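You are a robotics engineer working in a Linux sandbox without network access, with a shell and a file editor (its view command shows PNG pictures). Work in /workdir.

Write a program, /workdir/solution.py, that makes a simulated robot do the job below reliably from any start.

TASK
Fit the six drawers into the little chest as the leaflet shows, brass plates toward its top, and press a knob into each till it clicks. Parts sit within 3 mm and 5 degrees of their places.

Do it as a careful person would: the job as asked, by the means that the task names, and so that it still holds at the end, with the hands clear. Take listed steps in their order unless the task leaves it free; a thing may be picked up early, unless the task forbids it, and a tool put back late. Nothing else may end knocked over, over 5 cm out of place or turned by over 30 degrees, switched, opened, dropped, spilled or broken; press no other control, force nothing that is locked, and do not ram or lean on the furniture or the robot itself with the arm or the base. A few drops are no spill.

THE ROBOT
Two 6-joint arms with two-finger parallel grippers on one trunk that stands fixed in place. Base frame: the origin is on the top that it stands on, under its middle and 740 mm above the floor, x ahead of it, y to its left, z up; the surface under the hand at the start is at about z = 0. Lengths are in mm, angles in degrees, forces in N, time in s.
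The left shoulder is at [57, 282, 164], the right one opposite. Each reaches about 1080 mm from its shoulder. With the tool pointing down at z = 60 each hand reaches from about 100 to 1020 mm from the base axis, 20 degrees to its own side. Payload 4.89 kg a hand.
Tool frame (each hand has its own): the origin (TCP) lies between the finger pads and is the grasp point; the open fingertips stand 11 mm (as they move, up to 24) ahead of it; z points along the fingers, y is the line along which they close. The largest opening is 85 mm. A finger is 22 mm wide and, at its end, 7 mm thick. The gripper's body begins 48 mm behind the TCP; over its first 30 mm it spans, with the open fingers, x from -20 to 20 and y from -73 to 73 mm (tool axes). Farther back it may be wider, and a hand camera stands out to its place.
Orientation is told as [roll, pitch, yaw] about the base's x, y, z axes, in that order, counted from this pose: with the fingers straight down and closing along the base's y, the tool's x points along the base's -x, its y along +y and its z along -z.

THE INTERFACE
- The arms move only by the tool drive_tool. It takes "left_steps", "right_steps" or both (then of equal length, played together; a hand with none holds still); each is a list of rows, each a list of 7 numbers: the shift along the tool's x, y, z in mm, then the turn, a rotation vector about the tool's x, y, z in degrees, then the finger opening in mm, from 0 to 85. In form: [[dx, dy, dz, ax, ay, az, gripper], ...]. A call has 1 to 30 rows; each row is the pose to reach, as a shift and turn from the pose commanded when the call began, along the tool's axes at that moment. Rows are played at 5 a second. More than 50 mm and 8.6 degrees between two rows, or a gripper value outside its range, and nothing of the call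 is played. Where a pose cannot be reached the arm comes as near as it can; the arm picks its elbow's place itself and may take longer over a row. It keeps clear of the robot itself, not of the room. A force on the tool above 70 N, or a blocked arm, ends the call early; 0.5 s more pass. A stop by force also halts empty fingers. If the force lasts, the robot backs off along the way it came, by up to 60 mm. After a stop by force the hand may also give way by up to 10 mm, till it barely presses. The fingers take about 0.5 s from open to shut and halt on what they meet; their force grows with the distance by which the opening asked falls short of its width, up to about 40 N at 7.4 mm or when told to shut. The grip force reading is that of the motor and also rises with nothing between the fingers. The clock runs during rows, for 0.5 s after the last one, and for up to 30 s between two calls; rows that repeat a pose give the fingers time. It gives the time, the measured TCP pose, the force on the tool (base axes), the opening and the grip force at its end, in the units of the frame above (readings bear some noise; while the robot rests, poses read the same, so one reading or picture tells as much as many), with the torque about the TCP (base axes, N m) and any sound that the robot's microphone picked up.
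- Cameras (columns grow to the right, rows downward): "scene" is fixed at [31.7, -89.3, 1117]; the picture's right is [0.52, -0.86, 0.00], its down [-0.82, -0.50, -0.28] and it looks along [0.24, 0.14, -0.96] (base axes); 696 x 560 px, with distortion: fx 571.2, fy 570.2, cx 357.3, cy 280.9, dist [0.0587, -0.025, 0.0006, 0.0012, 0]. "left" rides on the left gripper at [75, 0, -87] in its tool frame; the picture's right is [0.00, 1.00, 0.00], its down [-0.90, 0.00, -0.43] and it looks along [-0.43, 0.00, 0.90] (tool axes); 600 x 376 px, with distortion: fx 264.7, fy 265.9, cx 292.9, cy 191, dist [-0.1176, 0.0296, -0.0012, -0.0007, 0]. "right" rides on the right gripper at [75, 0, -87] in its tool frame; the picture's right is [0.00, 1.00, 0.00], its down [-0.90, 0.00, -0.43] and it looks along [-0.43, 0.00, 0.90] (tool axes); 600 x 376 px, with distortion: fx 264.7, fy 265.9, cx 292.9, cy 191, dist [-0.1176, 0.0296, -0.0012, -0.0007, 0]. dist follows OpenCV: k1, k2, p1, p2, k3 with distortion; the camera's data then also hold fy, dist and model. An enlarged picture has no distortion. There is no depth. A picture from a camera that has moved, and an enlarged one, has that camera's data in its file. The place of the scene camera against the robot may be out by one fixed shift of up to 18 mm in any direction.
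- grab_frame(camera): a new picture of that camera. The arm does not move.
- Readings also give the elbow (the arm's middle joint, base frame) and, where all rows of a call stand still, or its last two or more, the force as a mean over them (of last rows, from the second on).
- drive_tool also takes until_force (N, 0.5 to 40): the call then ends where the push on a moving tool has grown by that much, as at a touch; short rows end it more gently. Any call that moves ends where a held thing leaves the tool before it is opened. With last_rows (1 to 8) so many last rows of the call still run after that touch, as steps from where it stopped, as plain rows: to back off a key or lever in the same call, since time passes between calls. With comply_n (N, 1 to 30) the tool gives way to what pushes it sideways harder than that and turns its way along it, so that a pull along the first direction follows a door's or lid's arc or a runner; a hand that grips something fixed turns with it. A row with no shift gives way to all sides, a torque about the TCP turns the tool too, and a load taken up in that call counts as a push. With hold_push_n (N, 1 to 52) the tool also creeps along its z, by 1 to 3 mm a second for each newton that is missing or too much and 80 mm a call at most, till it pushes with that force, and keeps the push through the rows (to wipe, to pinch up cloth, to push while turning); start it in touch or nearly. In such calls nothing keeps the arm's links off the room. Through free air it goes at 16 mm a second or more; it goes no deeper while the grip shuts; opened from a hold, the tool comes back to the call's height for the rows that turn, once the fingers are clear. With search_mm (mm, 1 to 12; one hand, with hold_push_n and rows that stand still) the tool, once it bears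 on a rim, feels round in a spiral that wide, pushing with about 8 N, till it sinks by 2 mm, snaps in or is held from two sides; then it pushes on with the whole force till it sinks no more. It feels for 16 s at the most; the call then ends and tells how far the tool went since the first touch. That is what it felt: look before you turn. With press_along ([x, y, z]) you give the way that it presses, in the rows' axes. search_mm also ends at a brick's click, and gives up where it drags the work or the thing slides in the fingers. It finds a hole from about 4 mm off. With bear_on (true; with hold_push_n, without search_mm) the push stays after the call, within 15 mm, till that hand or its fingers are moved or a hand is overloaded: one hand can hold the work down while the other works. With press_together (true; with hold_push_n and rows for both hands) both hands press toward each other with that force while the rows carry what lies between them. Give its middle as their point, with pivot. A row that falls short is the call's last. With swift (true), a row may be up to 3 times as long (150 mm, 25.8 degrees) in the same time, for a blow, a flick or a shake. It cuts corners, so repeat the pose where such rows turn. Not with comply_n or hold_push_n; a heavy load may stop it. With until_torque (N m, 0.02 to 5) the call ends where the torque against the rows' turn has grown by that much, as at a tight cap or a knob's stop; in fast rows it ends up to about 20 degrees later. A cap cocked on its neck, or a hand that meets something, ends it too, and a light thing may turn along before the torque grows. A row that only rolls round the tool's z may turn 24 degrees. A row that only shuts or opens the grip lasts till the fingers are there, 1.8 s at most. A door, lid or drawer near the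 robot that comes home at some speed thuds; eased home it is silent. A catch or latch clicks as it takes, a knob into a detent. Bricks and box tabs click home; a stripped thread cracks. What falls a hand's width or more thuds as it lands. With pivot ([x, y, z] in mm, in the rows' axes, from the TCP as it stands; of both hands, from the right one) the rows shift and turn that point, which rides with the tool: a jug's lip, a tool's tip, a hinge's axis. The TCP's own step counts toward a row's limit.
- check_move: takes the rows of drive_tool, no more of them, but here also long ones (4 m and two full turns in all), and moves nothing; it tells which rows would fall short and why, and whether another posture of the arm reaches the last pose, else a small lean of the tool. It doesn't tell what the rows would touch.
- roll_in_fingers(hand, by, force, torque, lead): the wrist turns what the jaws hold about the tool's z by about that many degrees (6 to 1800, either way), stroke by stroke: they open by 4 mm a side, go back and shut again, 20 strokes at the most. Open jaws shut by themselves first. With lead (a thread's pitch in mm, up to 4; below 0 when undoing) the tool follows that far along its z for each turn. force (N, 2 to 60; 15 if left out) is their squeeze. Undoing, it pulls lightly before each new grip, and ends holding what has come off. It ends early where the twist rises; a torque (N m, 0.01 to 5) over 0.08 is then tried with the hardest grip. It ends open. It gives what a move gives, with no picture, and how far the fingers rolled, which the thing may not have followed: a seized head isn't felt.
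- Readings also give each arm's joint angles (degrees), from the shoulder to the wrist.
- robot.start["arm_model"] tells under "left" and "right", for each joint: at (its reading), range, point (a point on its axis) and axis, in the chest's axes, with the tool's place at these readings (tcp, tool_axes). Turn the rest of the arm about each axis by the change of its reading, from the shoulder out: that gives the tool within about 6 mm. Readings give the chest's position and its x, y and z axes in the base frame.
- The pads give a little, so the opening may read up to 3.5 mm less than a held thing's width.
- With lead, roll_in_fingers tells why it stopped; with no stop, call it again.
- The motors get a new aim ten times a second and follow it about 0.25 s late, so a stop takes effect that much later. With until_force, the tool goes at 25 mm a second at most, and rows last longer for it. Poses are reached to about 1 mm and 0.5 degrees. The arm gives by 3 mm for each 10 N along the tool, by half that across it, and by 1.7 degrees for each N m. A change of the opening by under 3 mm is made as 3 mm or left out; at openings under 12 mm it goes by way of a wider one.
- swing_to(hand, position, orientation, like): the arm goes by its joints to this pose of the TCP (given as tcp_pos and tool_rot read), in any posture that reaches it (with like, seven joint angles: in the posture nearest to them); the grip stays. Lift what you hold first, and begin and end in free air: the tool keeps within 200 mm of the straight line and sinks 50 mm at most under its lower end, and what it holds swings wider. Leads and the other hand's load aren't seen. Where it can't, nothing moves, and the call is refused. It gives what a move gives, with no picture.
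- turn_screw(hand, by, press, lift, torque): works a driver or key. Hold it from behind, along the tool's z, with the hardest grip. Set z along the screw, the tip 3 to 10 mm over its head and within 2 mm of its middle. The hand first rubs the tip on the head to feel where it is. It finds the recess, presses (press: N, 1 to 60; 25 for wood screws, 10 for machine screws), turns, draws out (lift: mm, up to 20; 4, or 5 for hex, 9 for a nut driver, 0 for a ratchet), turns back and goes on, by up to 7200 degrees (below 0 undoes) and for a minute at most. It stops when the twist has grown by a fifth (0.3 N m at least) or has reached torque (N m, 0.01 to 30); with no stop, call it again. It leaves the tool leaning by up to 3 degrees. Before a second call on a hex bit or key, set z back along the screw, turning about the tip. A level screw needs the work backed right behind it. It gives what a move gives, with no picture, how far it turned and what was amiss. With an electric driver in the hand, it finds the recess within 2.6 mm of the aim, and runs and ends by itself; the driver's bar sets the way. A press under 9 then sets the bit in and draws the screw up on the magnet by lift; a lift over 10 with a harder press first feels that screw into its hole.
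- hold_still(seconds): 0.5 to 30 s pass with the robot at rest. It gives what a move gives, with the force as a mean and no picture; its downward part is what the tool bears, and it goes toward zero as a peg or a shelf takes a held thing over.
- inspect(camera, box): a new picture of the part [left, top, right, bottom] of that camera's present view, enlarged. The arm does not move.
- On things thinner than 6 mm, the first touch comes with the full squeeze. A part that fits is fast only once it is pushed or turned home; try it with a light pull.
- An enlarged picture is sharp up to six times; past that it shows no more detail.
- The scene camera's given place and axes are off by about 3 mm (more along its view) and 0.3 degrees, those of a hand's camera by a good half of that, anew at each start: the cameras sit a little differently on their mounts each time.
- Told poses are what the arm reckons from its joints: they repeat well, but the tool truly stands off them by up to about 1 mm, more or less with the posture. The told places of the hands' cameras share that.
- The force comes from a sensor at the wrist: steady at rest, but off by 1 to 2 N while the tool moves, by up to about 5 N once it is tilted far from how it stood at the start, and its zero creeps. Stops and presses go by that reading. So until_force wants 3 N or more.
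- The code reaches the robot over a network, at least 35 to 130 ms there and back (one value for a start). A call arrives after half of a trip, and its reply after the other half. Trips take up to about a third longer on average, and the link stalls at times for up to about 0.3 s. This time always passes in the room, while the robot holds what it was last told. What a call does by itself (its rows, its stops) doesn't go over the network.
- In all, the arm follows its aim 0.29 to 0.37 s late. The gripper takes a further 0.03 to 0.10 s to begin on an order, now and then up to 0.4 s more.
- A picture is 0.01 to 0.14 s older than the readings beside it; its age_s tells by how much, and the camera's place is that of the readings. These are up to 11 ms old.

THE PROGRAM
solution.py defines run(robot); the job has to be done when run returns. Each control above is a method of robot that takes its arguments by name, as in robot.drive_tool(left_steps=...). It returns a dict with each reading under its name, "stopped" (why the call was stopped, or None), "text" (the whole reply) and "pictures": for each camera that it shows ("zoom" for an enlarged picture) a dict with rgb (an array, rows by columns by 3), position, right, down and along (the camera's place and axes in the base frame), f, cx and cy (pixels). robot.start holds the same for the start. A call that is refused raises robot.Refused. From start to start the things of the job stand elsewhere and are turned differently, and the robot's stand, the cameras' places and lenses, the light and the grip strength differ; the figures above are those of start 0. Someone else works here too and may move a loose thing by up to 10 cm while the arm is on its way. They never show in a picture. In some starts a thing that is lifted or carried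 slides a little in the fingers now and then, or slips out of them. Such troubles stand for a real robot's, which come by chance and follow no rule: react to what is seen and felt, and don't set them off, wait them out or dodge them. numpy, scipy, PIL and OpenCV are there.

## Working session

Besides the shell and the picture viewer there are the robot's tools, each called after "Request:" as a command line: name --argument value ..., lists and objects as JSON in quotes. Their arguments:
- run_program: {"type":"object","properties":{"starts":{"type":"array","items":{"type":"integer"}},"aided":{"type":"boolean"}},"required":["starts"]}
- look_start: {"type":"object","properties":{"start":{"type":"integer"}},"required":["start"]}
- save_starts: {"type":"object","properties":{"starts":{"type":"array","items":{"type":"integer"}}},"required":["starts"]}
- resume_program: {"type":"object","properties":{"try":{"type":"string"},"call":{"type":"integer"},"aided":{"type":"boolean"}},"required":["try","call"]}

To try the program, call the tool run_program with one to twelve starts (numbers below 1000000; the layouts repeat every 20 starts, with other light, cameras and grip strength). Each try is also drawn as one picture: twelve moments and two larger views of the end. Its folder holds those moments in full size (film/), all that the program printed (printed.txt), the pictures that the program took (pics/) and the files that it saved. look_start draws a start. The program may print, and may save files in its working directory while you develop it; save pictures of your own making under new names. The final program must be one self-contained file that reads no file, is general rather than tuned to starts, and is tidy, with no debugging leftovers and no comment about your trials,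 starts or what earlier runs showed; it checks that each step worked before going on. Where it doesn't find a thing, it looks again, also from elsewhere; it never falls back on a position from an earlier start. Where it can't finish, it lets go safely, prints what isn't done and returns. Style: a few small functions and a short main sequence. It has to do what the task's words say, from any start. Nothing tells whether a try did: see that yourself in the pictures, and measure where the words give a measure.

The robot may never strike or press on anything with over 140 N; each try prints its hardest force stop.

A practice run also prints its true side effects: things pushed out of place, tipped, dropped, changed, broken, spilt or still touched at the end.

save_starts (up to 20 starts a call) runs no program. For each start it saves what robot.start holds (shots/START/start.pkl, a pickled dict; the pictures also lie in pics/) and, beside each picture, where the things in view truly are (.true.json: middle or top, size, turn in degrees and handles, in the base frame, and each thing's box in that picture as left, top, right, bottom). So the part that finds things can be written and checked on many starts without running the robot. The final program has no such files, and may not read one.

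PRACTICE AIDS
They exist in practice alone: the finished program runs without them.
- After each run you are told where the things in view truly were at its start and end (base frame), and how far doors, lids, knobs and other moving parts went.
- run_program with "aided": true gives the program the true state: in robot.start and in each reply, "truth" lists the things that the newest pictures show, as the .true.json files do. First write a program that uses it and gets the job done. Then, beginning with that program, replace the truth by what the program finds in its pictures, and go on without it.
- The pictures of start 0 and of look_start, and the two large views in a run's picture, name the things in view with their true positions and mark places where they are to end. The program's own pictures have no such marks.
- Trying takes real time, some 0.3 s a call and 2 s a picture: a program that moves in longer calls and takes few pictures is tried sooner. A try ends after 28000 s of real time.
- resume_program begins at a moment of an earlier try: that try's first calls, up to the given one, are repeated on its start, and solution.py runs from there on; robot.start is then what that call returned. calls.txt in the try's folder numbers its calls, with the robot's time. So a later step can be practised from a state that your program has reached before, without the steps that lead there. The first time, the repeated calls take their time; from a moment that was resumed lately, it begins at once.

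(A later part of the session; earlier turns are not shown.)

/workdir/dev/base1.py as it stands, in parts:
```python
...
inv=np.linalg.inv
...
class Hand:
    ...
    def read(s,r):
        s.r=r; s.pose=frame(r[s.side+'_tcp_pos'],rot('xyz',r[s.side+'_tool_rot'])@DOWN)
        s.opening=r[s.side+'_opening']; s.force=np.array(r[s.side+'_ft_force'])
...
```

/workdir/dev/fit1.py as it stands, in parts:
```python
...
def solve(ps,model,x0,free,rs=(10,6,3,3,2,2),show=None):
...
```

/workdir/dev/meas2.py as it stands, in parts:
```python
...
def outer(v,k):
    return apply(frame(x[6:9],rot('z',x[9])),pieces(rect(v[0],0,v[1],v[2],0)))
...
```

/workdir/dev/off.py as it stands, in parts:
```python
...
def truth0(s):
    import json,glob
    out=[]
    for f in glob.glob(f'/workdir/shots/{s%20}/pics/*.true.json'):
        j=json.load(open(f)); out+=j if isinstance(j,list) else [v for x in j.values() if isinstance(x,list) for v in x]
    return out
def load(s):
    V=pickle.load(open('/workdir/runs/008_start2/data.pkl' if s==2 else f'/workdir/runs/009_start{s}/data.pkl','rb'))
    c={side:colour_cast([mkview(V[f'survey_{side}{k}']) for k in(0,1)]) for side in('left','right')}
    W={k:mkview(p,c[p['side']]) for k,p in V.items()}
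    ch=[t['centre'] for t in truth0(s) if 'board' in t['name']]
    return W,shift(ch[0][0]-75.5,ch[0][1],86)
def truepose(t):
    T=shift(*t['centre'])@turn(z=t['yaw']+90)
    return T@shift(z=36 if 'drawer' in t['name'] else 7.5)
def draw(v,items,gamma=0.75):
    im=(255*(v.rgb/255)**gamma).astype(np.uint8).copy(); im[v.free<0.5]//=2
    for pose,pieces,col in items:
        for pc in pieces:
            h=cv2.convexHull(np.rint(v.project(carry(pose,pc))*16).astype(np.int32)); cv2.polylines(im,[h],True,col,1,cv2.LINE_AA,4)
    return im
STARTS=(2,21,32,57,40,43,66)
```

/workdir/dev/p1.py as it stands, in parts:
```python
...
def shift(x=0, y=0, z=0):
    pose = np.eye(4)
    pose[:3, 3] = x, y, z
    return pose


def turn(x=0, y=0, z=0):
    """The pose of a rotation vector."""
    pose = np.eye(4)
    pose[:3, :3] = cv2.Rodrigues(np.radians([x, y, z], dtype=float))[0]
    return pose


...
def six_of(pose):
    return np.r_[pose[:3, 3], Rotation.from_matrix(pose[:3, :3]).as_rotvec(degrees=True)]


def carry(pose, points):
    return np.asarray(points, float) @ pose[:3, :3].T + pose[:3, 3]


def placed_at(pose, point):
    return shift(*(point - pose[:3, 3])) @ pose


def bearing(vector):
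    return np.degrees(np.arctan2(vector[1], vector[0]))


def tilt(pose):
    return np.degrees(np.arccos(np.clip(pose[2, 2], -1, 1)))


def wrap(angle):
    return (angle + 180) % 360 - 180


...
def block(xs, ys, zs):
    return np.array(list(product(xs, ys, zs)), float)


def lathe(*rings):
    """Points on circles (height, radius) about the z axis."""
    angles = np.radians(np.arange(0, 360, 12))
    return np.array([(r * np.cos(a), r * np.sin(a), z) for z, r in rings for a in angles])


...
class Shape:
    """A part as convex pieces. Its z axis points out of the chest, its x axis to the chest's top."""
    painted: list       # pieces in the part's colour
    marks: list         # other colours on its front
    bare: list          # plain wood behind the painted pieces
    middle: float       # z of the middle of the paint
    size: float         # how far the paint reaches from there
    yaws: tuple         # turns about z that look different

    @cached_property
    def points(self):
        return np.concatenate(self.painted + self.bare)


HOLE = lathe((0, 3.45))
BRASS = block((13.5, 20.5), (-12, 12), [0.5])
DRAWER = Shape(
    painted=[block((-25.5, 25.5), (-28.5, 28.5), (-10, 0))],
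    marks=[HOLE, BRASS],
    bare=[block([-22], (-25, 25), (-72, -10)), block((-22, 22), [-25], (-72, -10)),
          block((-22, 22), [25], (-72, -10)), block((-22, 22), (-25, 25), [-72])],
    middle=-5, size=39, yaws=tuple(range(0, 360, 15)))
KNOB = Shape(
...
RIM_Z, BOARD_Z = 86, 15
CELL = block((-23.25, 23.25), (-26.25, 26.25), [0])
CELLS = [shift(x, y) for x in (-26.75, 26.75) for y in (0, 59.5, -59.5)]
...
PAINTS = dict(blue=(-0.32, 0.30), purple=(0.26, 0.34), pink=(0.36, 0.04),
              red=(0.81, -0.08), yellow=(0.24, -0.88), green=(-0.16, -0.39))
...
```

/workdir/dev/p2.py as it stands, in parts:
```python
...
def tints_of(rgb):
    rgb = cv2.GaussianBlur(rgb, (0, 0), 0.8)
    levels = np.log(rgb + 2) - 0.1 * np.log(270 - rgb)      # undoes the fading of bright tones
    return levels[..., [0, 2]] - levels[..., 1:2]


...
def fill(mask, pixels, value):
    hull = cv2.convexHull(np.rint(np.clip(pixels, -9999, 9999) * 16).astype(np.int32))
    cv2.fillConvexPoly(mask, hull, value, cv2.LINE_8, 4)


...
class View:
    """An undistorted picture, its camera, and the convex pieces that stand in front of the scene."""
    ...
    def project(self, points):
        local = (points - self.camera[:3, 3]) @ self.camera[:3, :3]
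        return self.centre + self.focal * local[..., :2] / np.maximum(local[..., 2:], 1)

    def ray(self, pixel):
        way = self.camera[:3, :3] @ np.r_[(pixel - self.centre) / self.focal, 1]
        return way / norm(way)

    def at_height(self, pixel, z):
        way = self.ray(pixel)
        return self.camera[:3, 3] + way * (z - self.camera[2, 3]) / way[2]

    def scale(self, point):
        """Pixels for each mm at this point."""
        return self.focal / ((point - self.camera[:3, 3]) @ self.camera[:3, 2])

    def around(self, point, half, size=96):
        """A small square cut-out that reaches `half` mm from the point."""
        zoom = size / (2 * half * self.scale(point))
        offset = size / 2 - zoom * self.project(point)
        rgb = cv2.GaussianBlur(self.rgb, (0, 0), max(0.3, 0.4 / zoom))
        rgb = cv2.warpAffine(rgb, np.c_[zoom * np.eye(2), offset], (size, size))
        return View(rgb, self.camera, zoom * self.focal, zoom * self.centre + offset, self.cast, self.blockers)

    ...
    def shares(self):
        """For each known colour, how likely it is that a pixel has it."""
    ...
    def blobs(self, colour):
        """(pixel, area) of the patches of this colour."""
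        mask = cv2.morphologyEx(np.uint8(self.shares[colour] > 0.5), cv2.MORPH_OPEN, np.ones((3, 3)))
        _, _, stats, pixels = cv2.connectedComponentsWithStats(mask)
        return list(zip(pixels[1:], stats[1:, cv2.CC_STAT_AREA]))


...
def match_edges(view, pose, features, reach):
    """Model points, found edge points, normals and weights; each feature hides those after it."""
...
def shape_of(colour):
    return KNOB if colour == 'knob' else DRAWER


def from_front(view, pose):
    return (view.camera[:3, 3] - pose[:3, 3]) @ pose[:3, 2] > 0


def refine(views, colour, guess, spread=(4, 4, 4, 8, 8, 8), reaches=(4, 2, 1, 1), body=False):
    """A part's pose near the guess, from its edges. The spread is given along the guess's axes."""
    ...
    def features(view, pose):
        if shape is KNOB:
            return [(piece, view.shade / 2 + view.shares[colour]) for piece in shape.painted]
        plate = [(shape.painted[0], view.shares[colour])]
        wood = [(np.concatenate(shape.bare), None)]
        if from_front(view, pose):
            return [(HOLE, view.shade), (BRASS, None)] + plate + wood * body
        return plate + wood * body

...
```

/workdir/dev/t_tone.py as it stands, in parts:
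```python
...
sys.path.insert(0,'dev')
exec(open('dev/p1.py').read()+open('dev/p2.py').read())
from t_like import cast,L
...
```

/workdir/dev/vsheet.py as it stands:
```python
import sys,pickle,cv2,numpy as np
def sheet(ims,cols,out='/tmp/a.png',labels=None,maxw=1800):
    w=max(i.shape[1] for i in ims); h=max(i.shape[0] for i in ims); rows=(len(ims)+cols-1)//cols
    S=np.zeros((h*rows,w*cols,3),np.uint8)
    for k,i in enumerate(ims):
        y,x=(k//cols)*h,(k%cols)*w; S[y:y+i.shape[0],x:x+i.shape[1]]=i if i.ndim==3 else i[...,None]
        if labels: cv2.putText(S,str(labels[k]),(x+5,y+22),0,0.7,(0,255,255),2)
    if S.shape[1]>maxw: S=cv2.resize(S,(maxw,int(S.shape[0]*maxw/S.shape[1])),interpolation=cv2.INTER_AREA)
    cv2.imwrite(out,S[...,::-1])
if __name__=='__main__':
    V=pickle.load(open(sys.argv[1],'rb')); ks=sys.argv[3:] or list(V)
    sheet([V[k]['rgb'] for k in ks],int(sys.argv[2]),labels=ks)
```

```bash
cd /workdir && cat > /tmp/t.py <<'E'
exec(open('/workdir/dev/off.py').read())
W,C=load(66); W2,_=load(32); W3,_=load(43)
ks=[(W,'grip_purple'),(W,'held_purple'),(W,'held_pink'),(W2,'grip_purple'),(W2,'held_purple'),(W3,'held_green')]
sheet([draw(w[k],[]) for w,k in ks],3,labels=[k for w,k in ks])
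E
python3 /tmp/t.py; grep -n -B4 "^held.*purple\|^held.*pink" runs/009_start66/log.txt | cut -c1-200;  grep -n -B4 "^held.*purple" runs/009_start32/log.txt | cut -c1-200
```

```text
34-l [306.  455.   93.6] -> [305.6 455.2  94.4] [-0.1, 0.0, -97.8] F [-0.3  0.4  0.7] o 63.2 0.1 t 57.4 
35-l [305.9 455.   93.8] -> [305.6 455.2  94.6] [0.0, 0.0, -97.9] F [-0.6  0.   3.5] o 51.2 35.4 t 59.2 
36-l [306.  455.  188.6] -> [305.7 455.3 188.5] [-0.1, 0.0, -97.9] F [-0.3 -0.1 -1. ] o 51.2 35.6 t 60.7 
37-l [222.8  75.  180.6] -> [224.1  75.1 186.8] [-0.4, -0.2, 90.2] F [ 2.6  7.2 16.7] o 51.2 35.7 t 66.0 
38:held [{'name': 'small purple drawer', 'centre': [225.0, 100.0, 169.0], 'size': [57.0, 51.0, 72.0], 'yaw': -89.0, 'tilt': 57, 'foot_top_z': [125.0, 213.0]}]
--
48-l [372.  128.   93.6] -> [372.1 127.9  94. ] [-0.1, 0.0, -154.0] F [0.1 0.1 0.7] o 63.2 0.0 t 83.6 
49-l [372.  128.   93.7] -> [372.1 127.8  94.2] [-0.1, 0.1, -154.0] F [0.2 0.  0.5] o 50.8 35.6 t 85.4 
50-l [372.  128.  188.6] -> [372.3 127.9 188.5] [-0.1, 0.0, -154.0] F [ 0.  -0.5 -0.2] o 50.8 35.6 t 86.9 
51-l [222.8  15.5 180.6] -> [224.7  16.2 190.6] [0.0, -0.1, 89.8] F [ 3.6  7.6 22.9] o 52.1 35.9 t 93.6 
52:held [{'name': 'small pink drawer', 'centre': [219.0, 33.0, 160.0], 'size': [57.0, 51.0, 72.0], 'yaw': -91.0, 'tilt': 31, 'foot_top_z': [111.0, 209.0]}]
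34-l [430.  288.   93.6] -> [430.4 287.5  93.7] [0.0, 0.0, 31.2] F [-1.5 -0.1 -0.1] o 63.2 0.1 t 59.6 
35-l [430.1 287.9  93.6] -> [430.4 287.6  93.9] [0.0, -0.1, 31.1] F [-0.4  0.7 -0.1] o 50.8 27.6 t 61.5 
36-l [430.  288.  188.6] -> [430.1 287.5 189. ] [0.0, 0.0, 31.1] F [-1.1  0.5 -1. ] o 50.8 27.4 t 63.1 
37-l [272.8  25.  180.6] -> [271.7  25.3 180.2] [-0.1, 0.1, 89.6] F [-0.4  0.7 -0.8] o 50.8 27.5 t 65.8 
38:held [{'name': 'small purple drawer', 'centre': [272.0, 54.0, 175.0], 'size': [57.0, 51.0, 72.0], 'yaw': -88.0, 'tilt': 84, 'foot_top_z': [143.0, 208.0]}]
```

View /tmp/a.png

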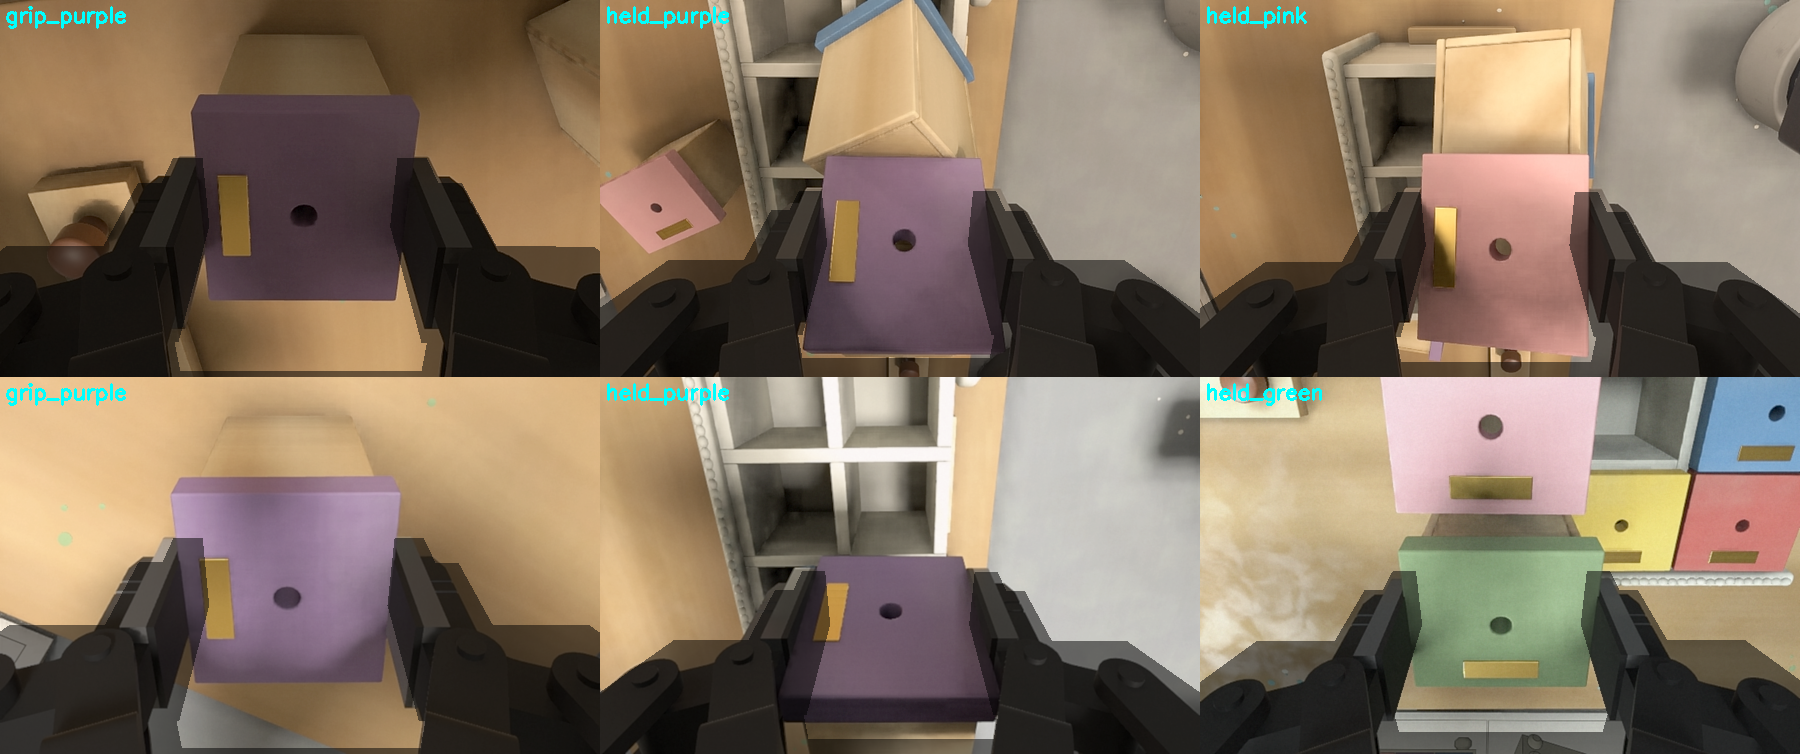

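```bash
cd /workdir && cat > /tmp/t.py <<'E'
exec(open('/workdir/dev/off.py').read())
np.set_printoptions(precision=2)
acc={}
for s in STARTS:
    W,C=load(s)
    for c in PAINTS:
      for key in('held_','hover_'):
        if key+c not in W: continue
        v=W[key+c]; T=v.p['tool']; w=51 if v.p['opening']<(54 if key=='held_' else 66) else 57
        tr=[t for t in v.p['truth'] if c in t['name']]
        if not tr or tr[0]['tilt']>0: continue
        g=truepose(tr[0]); d,sh=refine([v],c,g,(3,3,3,0.1,0.1,2),(4,2,1,1),False)
        if sh<0.9: continue
        for name,pc,cue,pre in(('hole',HOLE,v.shade,[]),('brass',BRASS,None,[]),('plate',DRAWER.painted[0],v.shares[c],[]),('body',np.concatenate(DRAWER.bare),None,[DRAWER.painted[0]])):
            v2=View(v.rgb,v.camera,v.focal,v.centre,v.cast,v.blockers+[carry(d,q) for q in pre])
            P,F,N,w_=match_edges(v2,d,[(pc,cue)],1.5)
            e=((F-v.project(carry(d,P)))*N).sum(1)/[v.scale(q) for q in carry(d,P)]
            for p,n,ee,ww in zip(P,N,e,w_):
                if ww>0.5:
                    side='near' if n[1]<-0.8 else 'far' if n[1]>0.8 else 'side'
                    if name=='brass': side=('out' if p[0]>20.4 else 'in' if p[0]<13.6 else 'end')
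                    acc.setdefault((key,name,side),[]).append(ee)
for k in sorted(acc): print(k,len(acc[k]),np.median(acc[k]).round(2),(np.subtract(*np.percentile(acc[k],[84,16]))/2).round(2))
ims=[]; acc={}
for s in STARTS:
    W,C=load(s)
    for k,v in W.items():
        if k[:4] not in('knob','khel','ksea','kgri'): continue
        Q=carry(v.p['tool'],[0,0,16.5+(40 if k[:4]=='knob' else 50 if k[:4]=='ksea' else 0)])
        tr=sorted([t for t in v.p['truth'] if 'knob' in t['name']],key=lambda t:norm(t['centre']-Q))
        if not tr or norm(tr[0]['centre']-Q)>30: continue
        g=truepose(tr[0]); g[:3,:3]=np.eye(3); d,sh=refine([v],'knob',g,(3,3,3,1,1,0),(4,2,1,1))
        acc.setdefault((s,v.p['side'],k[:4]),[]).append(np.r_[carry(inv(v.p['tool']),d[:3,3])-carry(inv(v.p['tool']),g[:3,3]),sh])
        if s in(21,43) and k[-1] in'05': ims.append(draw(v,[(d,KNOB.painted+KNOB.bare,(0,255,0))],0.6))
for k in sorted(acc): print(k,len(acc[k]),np.mean(acc[k],0),np.std(acc[k],0)[:3],np.min(acc[k],0)[3].round(2))
sheet(ims[:12],4)
E
python3 /tmp/t.py
```

```text
('held_', 'body', 'near') 510 0.87 0.36
('held_', 'body', 'side') 516 0.63 0.25
('held_', 'brass', 'end') 190 0.12 0.23
('held_', 'brass', 'in') 335 -0.14 0.09
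('held_', 'brass', 'out') 272 0.29 0.13
('held_', 'hole', 'far') 90 -0.23 0.08
('held_', 'hole', 'near') 90 -0.02 0.08
('held_', 'hole', 'side') 180 -0.11 0.1
('held_', 'plate', 'far') 783 -0.1 0.06
('held_', 'plate', 'near') 878 -0.02 0.04
('held_', 'plate', 'side') 636 0.03 0.11
('hover_', 'body', 'near') 719 0.56 0.17
('hover_', 'body', 'side') 520 0.52 0.26
('hover_', 'brass', 'end') 265 0.06 0.2
('hover_', 'brass', 'in') 452 -0.08 0.26
('hover_', 'brass', 'out') 452 0.06 0.15
('hover_', 'hole', 'far') 105 -0.19 0.07
('hover_', 'hole', 'near') 86 -0.05 0.12
('hover_', 'hole', 'side') 210 -0.13 0.07
('hover_', 'plate', 'far') 1032 -0.06 0.07
('hover_', 'plate', 'near') 1104 -0.03 0.05
('hover_', 'plate', 'side') 2064 0.04 0.07
(2, 'left', 'kgri') 3 [-1.3  -0.44 -0.43  0.65] [2.25 0.46 2.5 ] 0.55
(2, 'left', 'khel') 3 [ 0.57 -0.9  -2.36  0.66] [0.25 0.67 0.19] 0.57
(2, 'left', 'knob') 3 [-0.19 -0.52 -1.13  0.83] [0.12 0.29 0.09] 0.77
(2, 'left', 'ksea') 3 [-0.2  -1.23 -1.82  0.86] [0.39 0.42 0.26] 0.79
(2, 'right', 'kgri') 3 [-1.47  1.66 -0.05  0.67] [0.03 0.31 0.31] 0.65
(2, 'right', 'khel') 3 [-1.4   2.2   0.39  0.82] [0.3  0.22 0.33] 0.81
(2, 'right', 'knob') 3 [-1.01  1.42 -0.24  0.87] [0.08 0.12 0.03] 0.85
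(2, 'right', 'ksea') 3 [-0.73  1.43 -0.63  0.79] [0.51 0.06 0.39] 0.71
(21, 'left', 'kgri') 2 [-0.45 -0.17 -0.95  0.6 ] [0.44 0.1  0.51] 0.5
(21, 'left', 'khel') 2 [-0.21 -0.68 -0.51  0.84] [0.04 0.27 0.38] 0.75
(21, 'left', 'knob') 2 [-1.24  0.21  0.54  0.79] [0.02 0.02 0.1 ] 0.75
(21, 'left', 'ksea') 2 [-0.3   0.44 -0.8   0.79] [0.22 0.15 0.28] 0.65
(21, 'right', 'kgri') 3 [-0.11 -0.34 -0.27  0.59] [0.12 0.05 0.4 ] 0.53
(21, 'right', 'khel') 3 [-0.83 -0.52  0.47  0.82] [0.17 0.2  0.34] 0.78
(21, 'right', 'knob') 3 [-0.89 -0.47  0.6   0.91] [0.21 0.08 0.2 ] 0.9
(21, 'right', 'ksea') 3 [-0.59 -0.65 -0.12  0.76] [0.46 0.37 0.74] 0.7
(40, 'left', 'kgri') 2 [ 0.42 -3.1  -0.95  0.65] [0.41 0.75 0.12] 0.62
(40, 'left', 'khel') 2 [ 0.78 -1.91 -1.11  0.53] [0.72 0.68 0.  ] 0.41
(40, 'left', 'knob') 2 [-1.72 -3.66  1.15  0.85] [0.06 0.33 0.21] 0.79
(40, 'left', 'ksea') 2 [-0.91 -3.76 -0.08  0.86] [0.09 0.24 0.08] 0.79
(40, 'right', 'kgri') 2 [ 1.59  1.16 -1.64  0.64] [0.1  0.6  0.08] 0.62
(40, 'right', 'khel') 2 [ 1.61  0.92 -1.63  0.82] [0.15 0.05 0.3 ] 0.8
(40, 'right', 'knob') 2 [ 2.18  0.91 -1.76  0.89] [0.2  0.05 0.28] 0.87
(40, 'right', 'ksea') 2 [ 2.25  0.66 -2.51  0.75] [0.2  0.08 0.88] 0.73
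(43, 'left', 'kgri') 3 [-1.13 -1.05  1.25  0.71] [0.12 0.46 0.2 ] 0.64
(43, 'left', 'khel') 3 [-1.26 -0.99  1.69  0.86] [0.02 0.26 0.14] 0.77
(43, 'left', 'knob') 3 [-1.44 -1.27  1.79  0.89] [0.06 0.12 0.15] 0.87
(43, 'left', 'ksea') 3 [-1.15 -1.29  1.84  0.88] [0.34 0.17 0.16] 0.77
(43, 'right', 'kgri') 1 [-0.18 -0.46 -2.52  0.65] [0. 0. 0.] 0.65
(43, 'right', 'khel') 1 [ 0.69 -0.17 -3.4   0.79] [0. 0. 0.] 0.79
(43, 'right', 'knob') 1 [ 0.11  0.17 -3.07  0.93] [0. 0. 0.] 0.93
(57, 'left', 'kgri') 2 [ 1.05 -1.07 -2.53  0.51] [0.03 0.5  0.04] 0.49
(57, 'left', 'khel') 1 [-0.06 -1.22 -1.51  0.71] [0. 0. 0.] 0.71
(57, 'left', 'knob') 2 [-0.21 -0.91 -0.74  0.72] [0.37 0.22 0.19] 0.72
(57, 'right', 'kgri') 2 [-0.45  0.29  0.66  0.54] [0.25 0.04 0.04] 0.52
(57, 'right', 'khel') 2 [-1.41 -0.56  1.93  0.84] [0.24 0.06 0.4 ] 0.8
(57, 'right', 'knob') 2 [-0.68 -0.38  1.45  0.66] [0.16 0.12 0.09] 0.62
(57, 'right', 'ksea') 2 [-0.9  -0.52  1.48  0.8 ] [0.35 0.31 1.08] 0.7
(66, 'left', 'kgri') 2 [3.13 0.88 1.24 0.71] [0.16 0.19 0.52] 0.66
(66, 'left', 'khel') 2 [2.01 1.23 0.37 0.73] [0.8  0.51 2.  ] 0.62
(66, 'left', 'knob') 2 [2.33 0.79 2.64 0.87] [0.09 0.06 0.15] 0.81
(66, 'left', 'ksea') 2 [2.02 0.73 2.53 0.86] [0.36 0.27 0.96] 0.79
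```

View /tmp/a.png

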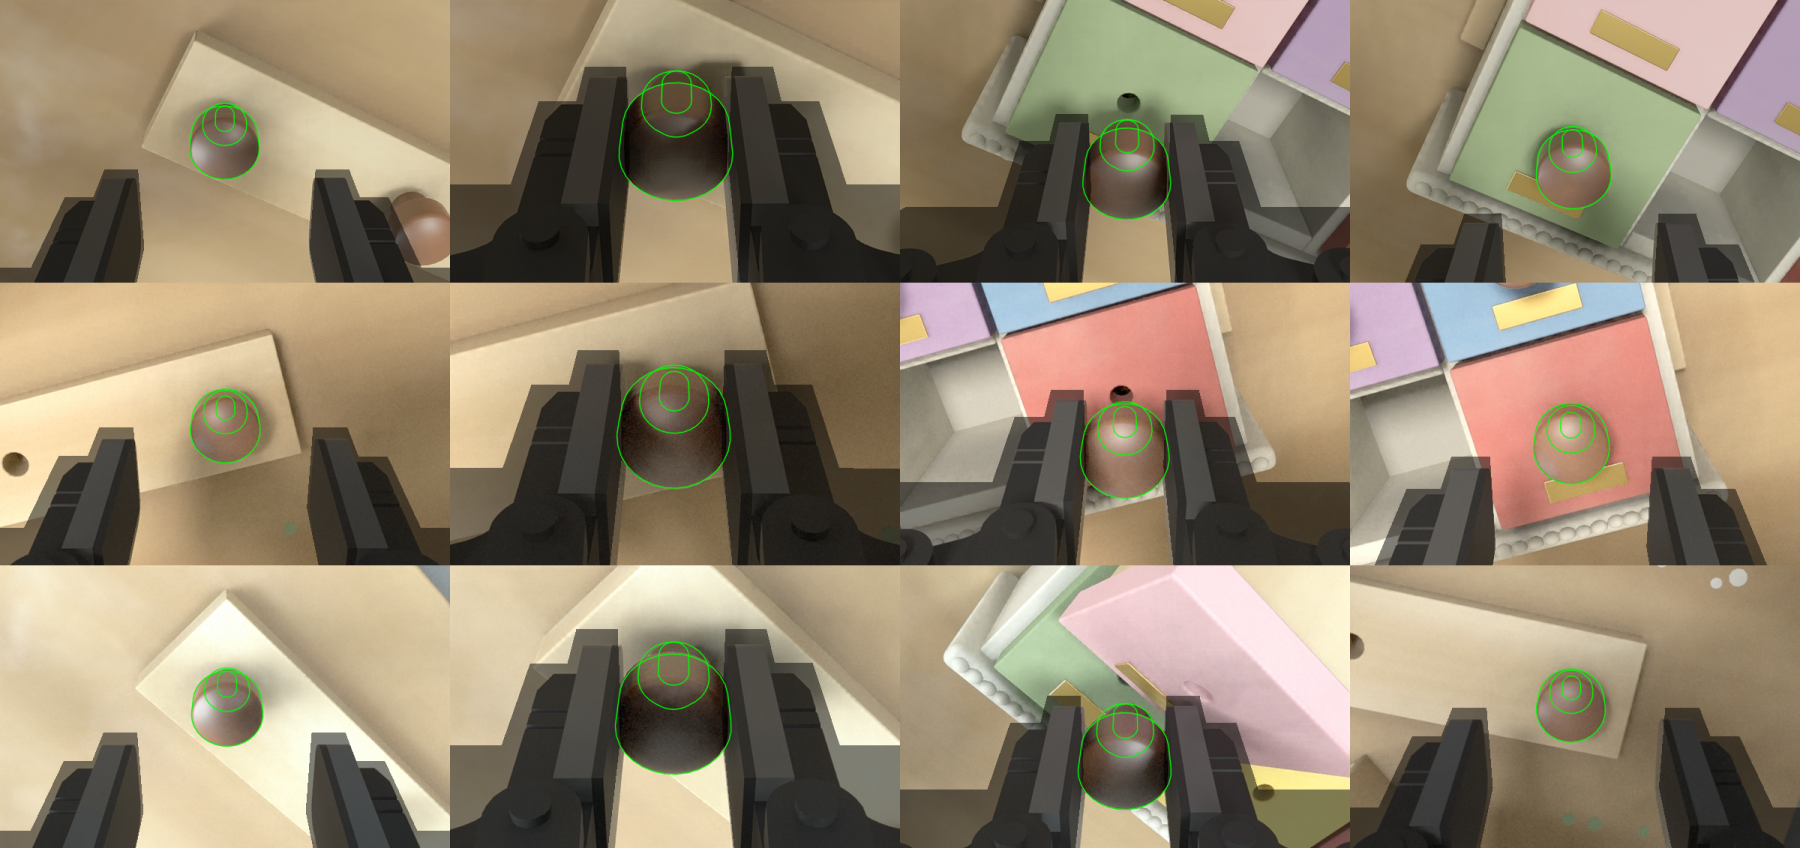

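```bash
cd /workdir && python3 - <<'E'
s=open('dev/p1.py').read()
s=s.replace("HOLE = lathe((0, 3.45))","HOLE = lathe((0, 3.35))")
a=s.index("    bare=[block([-22]"); b=s.index("    middle=-5")
s=s[:a]+"""    bare=[BODY[BODY[:, 0] < 0], BODY[BODY[:, 1] < 0], BODY[BODY[:, 1] > 0], BODY[BODY[:, 2] < -10]],
"""+s[b:]
s=s.replace("DRAWER = Shape(","BODY = block((-22.6, 22.6), (-25.5, 25.5), (-72, -10))\nDRAWER = Shape(")
s=s.replace("yaws=tuple(range(0, 360, 15))","yaws=tuple(range(0, 360, 18))")
open('dev/p1.py','w').write(s)
s=open('dev/p2.py').read()
s=s.replace("wood = [(np.concatenate(shape.bare), None)]","wood = [(BODY, None)]")
s=s.replace('''    @cached_property
    def free(self):''','''    def flattened(self, image, plane, size):
        """The image as it lies on the plane's x and y, one mm to a pixel, centred on its origin."""
        x, y = np.meshgrid(np.arange(size[0]) - size[0] // 2, np.arange(size[1]) - size[1] // 2)
        pixels = self.project(carry(plane, np.stack([x, y, 0 * x], axis=-1)))
        return cv2.remap(image, np.float32(pixels), None, cv2.INTER_LINEAR)

    @cached_property
    def free(self):''')
s=s.replace('''    @cached_property
    def shares(self):
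        """For each known colour, how likely it is that a pixel has it."""
        tints = tints_of(self.rgb) - np.float32(self.cast)
''','''    @cached_property
    def tints(self):
        return tints_of(self.rgb) - np.float32(self.cast)

    @cached_property
    def shares(self):
        """For each known colour, how likely it is that a pixel has it."""
        tints = self.tints
''')
open('dev/p2.py','w').write(s)
E
cat > dev/p3.py <<'E'


# ---------------------------------------------------------------- finding things

def spot_chest(views):
    """The chest's rough pose, from its bright rim round six dark cells and the cornice on its top side."""
    best, pose = 0, None
    for view, yaw in product(views, range(-20, 21, 4)):
        pattern = np.zeros((200, 140), np.float32)
        fill(pattern, block((-57, 57), (-93, 93), [0])[:, :2] + (70, 100), 1)
        fill(pattern, block((57, 65), (-99, 99), [0])[:, :2] + (70, 100), 1)
        for cell in CELLS:
            fill(pattern, carry(cell, CELL)[:, :2] + (70, 100), 0)
        plane = shift(*view.at_height(np.array(view.rgb.shape[1::-1]) / 2, RIM_Z)) @ turn(z=yaw)
        white = view.flattened(view.shares['grey'] * view.rgb[..., 1] ** 2, plane, (400, 600))
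        for half_turn, template in ((0, pattern), (180, pattern[::-1, ::-1].copy())):
            _, match, _, (x, y) = cv2.minMaxLoc(cv2.matchTemplate(white + 1, template, cv2.TM_CCOEFF_NORMED))
            DBG.append((half_turn,match))
            if match > max(best, 0.5):
                best, pose = match, plane @ shift(x + 70 - 200, y + 100 - 300) @ turn(z=half_turn)
    return pose


def read_panel(view, sheet):
    """From the leaflet's view of the chest from above: the colours in the order of CELLS, and its middle.

    The sheet's x runs up the leaflet and its y to the reader's left; it need only be roughly placed.
    """
    size = (260, 600)
    paint = view.flattened(sum(view.shares[colour] for colour in PAINTS), sheet, size) > 0.4
    tints = view.flattened(view.tints, sheet, size)
    _, _, patches, _ = cv2.connectedComponentsWithStats(cv2.morphologyEx(np.uint8(paint), cv2.MORPH_CLOSE, np.ones((7, 7))))
    for x, y, high, wide, area in sorted(patches[1:], key=lambda patch: -patch[4]):
        if not (1.45 < wide / high < 1.9 and 70 < wide < 160 and area > 0.75 * high * wide):
            continue
        seen = []
        for cell in CELLS:
            across, down = (np.arange(-0.35, 0.36, 0.05) + cell[axis, 3] / pitch for axis, pitch in ((0, 53.5), (1, 59.5)))
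            patch = tints[np.ix_(np.int32(y + wide * (0.5 + down / 3)), np.int32(x + high * (0.5 + across / 2)))]
            seen.append(np.median(patch, axis=(0, 1)))

        def misfit(colours):
            return norm(np.array(seen) - [PAINTS[colour] for colour in colours], axis=1)

        colours = min(permutations(PAINTS), key=lambda colours: (misfit(colours) ** 2).sum())
        DBG.append((high,wide,area/high/wide,misfit(colours)))
        if misfit(colours).max() < 0.4:
            return colours, carry(sheet, [x + (high - size[0]) / 2, y + (wide - size[1]) / 2, 0]), wide
    return None


def paint_mask(view, shape, pose):
    mask = np.zeros_like(view.free)
    for piece in shape.painted:
        fill(mask, view.project(carry(pose, piece)), 1)
    for piece in shape.marks if from_front(view, pose) else shape.bare:
        fill(mask, view.project(carry(pose, piece)), 0)
    return mask * view.free


def overlap(views, colour, pose):
    """How well a part at this pose accounts for its colour in the views, from 0 to 1."""
    masks = [paint_mask(view, shape_of(colour), pose) for view in views]
    both = sum(np.vdot(mask, view.shares[colour]) for mask, view in zip(masks, views))
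    either = sum(mask.sum() + view.shares[colour].sum() for mask, view in zip(masks, views)) - both
    return both / (either + 1)


def centroid(mask):
    moments = cv2.moments(mask)
    return np.array([moments['m10'], moments['m01']]) / max(moments['m00'], 1e-6)


def meeting_point(views, pixels):
    across = [np.eye(3) - np.outer(view.ray(pixel), view.ray(pixel)) for view, pixel in zip(views, pixels)]
    return np.linalg.solve(sum(across), sum(a @ view.camera[:3, 3] for a, view in zip(across, views)))


def nearest_patch(view, colour, point):
    """The pixel of the patch of this colour that is large and near to the point, or None."""
    size = shape_of(colour).size * view.scale(point)
    rated = [(area * np.exp(-(norm(pixel - view.project(point)) / (size + 25 * view.scale(point))) ** 2), tuple(pixel))
             for pixel, area in view.blobs(colour)]
    merit, pixel = max(rated, default=(0, None))
    return np.array(pixel) if merit > 0.05 * size ** 2 else None


def attitudes(shape):
    """Orientations that cover all the ways a part can lie."""
    for slant in range(0, 181, 18):
        for way in np.arange(0, 360, 18 / max(np.sin(np.radians(slant)), 0.05)):
            for yaw in shape.yaws:
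                yield turn(z=way) @ turn(y=slant) @ turn(z=yaw)


def solve_pose(views, colour, point):
    """The pose of the part that two or more views show near this point, and how well it fits."""
    shape = shape_of(colour)
    pixels = [nearest_patch(view, colour, point) for view in views]
    if sum(pixel is not None for pixel in pixels) < 2:
        return None, 0
    middle = meeting_point(*zip(*[pair for pair in zip(views, pixels) if pair[1] is not None]))
    cuts = [view.around(middle, 1.4 * shape.size, 64) for view in views]
    aim = meeting_point(cuts, [centroid(cut.shares[colour]) for cut in cuts])
    guesses = []
    for attitude in attitudes(shape):
        pose = shift(*aim) @ attitude @ shift(z=-shape.middle)
        drawn = meeting_point(cuts, [centroid(paint_mask(cut, shape, pose)) for cut in cuts])
        pose = shift(*(aim - drawn)) @ pose
        if carry(pose, shape.points)[:, 2].min() > -0.3 * shape.size:
            guesses.append((overlap(cuts, colour, pose), pose))
    guesses.sort(key=lambda guess: -guess[0])
    cuts = [view.around(middle, 1.4 * shape.size, 160) for view in views]
    best = None, 0
    for _, guess in guesses[:5]:
        guess, _ = refine(cuts, colour, guess, reaches=np.array([4, 2]) * shape.size / 39)
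        for twin in (guess, guess @ turn(z=180))[:len(shape.yaws)]:
            pose, share = refine(views, colour, twin, reaches=(1.5, 1))
            fit = (share + overlap(cuts, colour, pose)) / 2
            DBG.append((share,overlap(cuts,colour,pose),pose))
            best = max(best, (pose, fit), key=lambda pair: pair[1])
    return best
DBG=[]
E
cat > /tmp/t.py <<'E'
exec(open('/workdir/dev/off.py').read())
np.set_printoptions(precision=2)
for s in STARTS:
    W,C=load(s); lf=[t for t in truth0(s) if 'leaflet' in t['name']][0]
    for side in('left','right'):
        DBG.clear(); t0=time.time(); c=spot_chest([W[f'survey_{side}{k}'] for k in(0,1)]); 
        print(s,side,six_of(inv(C)@c).round(0)[[0,1,5]] if c is not None else None,[round(max(m for h,m in DBG if h==k),2) for k in(0,180)],round(time.time()-t0,1),end=' ')
        DBG.clear(); sh=placed_at(np.eye(4),C[:3,3]*[1,1,0]+[268,0,0])@turn(y=-63)@shift(x=100)
        r=read_panel(W['leaflet_'+side],sh); print(r and (''.join(c[:2] for c in r[0]),(r[1]-lf['centre']).round(),r[2]),DBG[-1:])
print(lf)
E
python3 /tmp/t.py
```

```text
2 left [154. -44.   0.] [1.0, 0.7] 0.8 ('publpiyeregr', array([ -64., -137.,  -67.]), np.int32(108)) [(np.int32(66), np.int32(108), np.float64(0.8552188552188552), array([0.09, 0.13, 0.11, 0.05, 0.06, 0.05]))]
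2 right [1. 1. 0.] [0.8, 0.67] 0.8 ('publpiyeregr', array([ -63., -132.,  -66.]), np.int32(106)) [(np.int32(66), np.int32(106), np.float64(0.83147512864494), array([0.11, 0.16, 0.13, 0.04, 0.11, 0.08]))]
21 left [-0. -1.  0.] [0.81, 0.67] 0.5 ('publpiyeregr', array([ -62., -136.,  -72.]), np.int32(109)) [(np.int32(66), np.int32(109), np.float64(0.8584931887684182), array([0.1 , 0.13, 0.13, 0.06, 0.06, 0.05]))]
21 right [-0. -2.  0.] [0.8, 0.67] 0.5 ('publpiyeregr', array([ -61., -136.,  -72.]), np.int32(107)) [(np.int32(67), np.int32(107), np.float64(0.8259171432556841), array([0.14, 0.17, 0.17, 0.13, 0.15, 0.14]))]
32 left [-1. -4.  0.] [0.81, 0.66] 0.6 ('publpiyeregr', array([ -63., -138.,  -74.]), np.int32(109)) [(np.int32(66), np.int32(109), np.float64(0.8644703919933279), array([0.09, 0.12, 0.11, 0.07, 0.05, 0.05]))]
32 right [0. 3. 0.] [0.82, 0.64] 0.6 ('publpiyeregr', array([ -61., -134.,  -71.]), np.int32(108)) [(np.int32(67), np.int32(108), np.float64(0.8327805417357657), array([0.12, 0.15, 0.14, 0.07, 0.11, 0.09]))]
57 left [ 2. -5.  0.] [0.86, 0.7] 0.5 ('publpiyeregr', array([ -61., -138.,  -72.]), np.int32(109)) [(np.int32(67), np.int32(109), np.float64(0.8653977817335341), array([0.09, 0.13, 0.12, 0.07, 0.04, 0.07]))]
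57 right [-0. -2.  0.] [0.75, 0.6] 0.9 ('publpiyeregr', array([ -61., -136.,  -72.]), np.int32(107)) [(np.int32(67), np.int32(107), np.float64(0.8130841121495327), array([0.14, 0.19, 0.16, 0.07, 0.1 , 0.11]))]
40 left [ 1. -6.  0.] [0.82, 0.68] 0.7 ('publpiyeregr', array([ -61., -139.,  -72.]), np.int32(108)) [(np.int32(67), np.int32(108), np.float64(0.857517965726921), array([0.08, 0.13, 0.13, 0.07, 0.04, 0.06]))]
40 right [-2.  5.  0.] [0.88, 0.73] 0.7 ('publpiyeregr', array([ -62., -134.,  -74.]), np.int32(109)) [(np.int32(67), np.int32(109), np.float64(0.8355470354648775), array([0.13, 0.18, 0.15, 0.08, 0.11, 0.1 ]))]
43 left [ 1. -2.  0.] [0.77, 0.64] 0.6 ('publpiyeregr', array([ -64., -135.,  -71.]), np.int32(108)) [(np.int32(67), np.int32(108), np.float64(0.8272526257600885), array([0.11, 0.14, 0.13, 0.05, 0.06, 0.09]))]
43 right [-1.  2.  0.] [0.84, 0.64] 0.6 ('publpiyeregr', array([ -63., -136.,  -70.]), np.int32(108)) [(np.int32(67), np.int32(108), np.float64(0.818269762299613), array([0.15, 0.18, 0.17, 0.1 , 0.1 , 0.13]))]
66 left [-4.  0.  0.] [0.79, 0.65] 0.6 ('publpiyeregr', array([ -64., -135.,  -76.]), np.int32(108)) [(np.int32(67), np.int32(108), np.float64(0.8594527363184079), array([0.09, 0.11, 0.11, 0.05, 0.05, 0.05]))]
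66 right [ 2. -3.  0.] [0.79, 0.67] 0.6 ('publpiyeregr', array([ -60., -136.,  -70.]), np.int32(107)) [(np.int32(67), np.int32(107), np.float64(0.8287069326265867), array([0.12, 0.15, 0.15, 0.08, 0.11, 0.1 ]))]
{'name': 'chest leaflet', 'centre': [610.0, 75.0, 133.0], 'size': [420.0, 193.0, 265.0], 'yaw': -90.0, 'tilt': 0, 'foot_top_z': [0.0, 265.0], 'box': [466, 51, 720, 371]}
```

```bash
cd /workdir && python3 - <<'E'
s=open('dev/p3.py').read()
s=s.replace("""        for half_turn, template in ((0, pattern), (180, pattern[::-1, ::-1].copy())):
            _, match, _, (x, y) = cv2.minMaxLoc(cv2.matchTemplate(white + 1, template, cv2.TM_CCOEFF_NORMED))
            DBG.append((half_turn,match))
""","""        white[::2, ::2] += 500      # keeps blank areas from matching
        for half_turn, template in ((0, pattern), (180, pattern[::-1, ::-1].copy())):
            _, match, _, (x, y) = cv2.minMaxLoc(cv2.matchTemplate(white, template, cv2.TM_CCOEFF_NORMED))
""")
s=s.replace("""        DBG.append((high,wide,area/high/wide,misfit(colours)))
""","")
s=s.replace("0]), wide\n","0])\n")
open('dev/p3.py','w').write(s)
E
cat > /tmp/t.py <<'E'
exec(open('/workdir/dev/off.py').read())
ims=[]
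for s in STARTS:
    W,C=load(s)
    for c in PAINTS:
        ks=[k for k in('look_'+c,'lying0_'+c,'lying1_'+c,'hover_'+c) if k in W]
        if len(ks)==2 and c not in('yellow',) : continue
        vs=[W[k] for k in ks]; tr=[t for v in vs for t in v.p['truth'] if c in t['name']]
        if not tr: continue
        tr=tr[0]; P=np.array(tr['centre'])+[5,-8,20]
        DBG.clear(); t0=time.time(); d,fit=solve_pose(vs,c,P)
        if d is None: print(s,c,None); continue
        print(s,c,len(vs),'fit',round(fit,2),carry(d,[0,0,-36])-tr['centre'],'tilt',round(tilt(d)),tr['tilt'],'yaw',round(wrap(bearing(d[:3,0])-90-tr['yaw'])),round(time.time()-t0,1),[(round(float(a),2),round(float(b),2)) for a,b,_ in DBG[:4]])
        if len(vs)==3: ims+=[draw(v,[(d,DRAWER.painted+DRAWER.marks+[BODY],(0,255,0))]) for v in vs]
sheet(ims[:12],3,maxw=1500)
E
python3 /tmp/t.py
```

```text
2 yellow 2 fit 0.87 [ 1.5  0.3 -0.7] tilt 2 0 yaw 0 2.7 [(0.68, 0.87), (0.87, 0.88), (0.87, 0.88), (0.68, 0.87)]
21 yellow 3 fit 0.81 [ 0.6 -0.2  0.1] tilt 87 87 yaw -3 3.1 [(0.74, 0.87), (0.74, 0.67), (0.74, 0.87), (0.74, 0.67)]
32 yellow 3 fit 0.59 [-42.8  42.   -7.9] tilt 90 87 yaw 3 2.8 [(0.23, 0.56), (0.23, 0.23), (0.42, 0.72), (0.51, 0.67)]
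57 yellow 2 fit 0.91 [ 0.9 -1.6  0.8] tilt 0 0 yaw 0 2.4 [(0.71, 0.89), (0.93, 0.9), (0.93, 0.9), (0.71, 0.89)]
57 green 3 fit 0.79 [-0.7 -0.2  0.1] tilt 87 87 yaw 16 3.6 [(0.75, 0.8), (0.8, 0.79), (0.54, 0.74), (0.56, 0.73)]
40 purple 3 fit 0.67 [-2.  -5.1 -4.7] tilt 87 87 yaw -9 2.8 [(0.54, 0.81), (0.43, 0.7), (0.41, 0.73), (0.41, 0.72)]
40 yellow 2 fit 0.69 [-3.   0.8 -1.9] tilt 5 0 yaw 0 2.0 [(0.6, 0.79), (0.42, 0.78), (0.58, 0.79), (0.43, 0.78)]
43 yellow 2 fit 0.74 [ 1.4 -2.4  1.3] tilt 4 0 yaw 0 2.2 [(0.62, 0.86), (0.53, 0.85), (0.59, 0.83), (0.52, 0.84)]
66 yellow 2 fit 0.9 [-2.2  0.9 -3.6] tilt 1 0 yaw 0 2.0 [(0.92, 0.89), (0.75, 0.88), (0.75, 0.88), (0.92, 0.89)]
```

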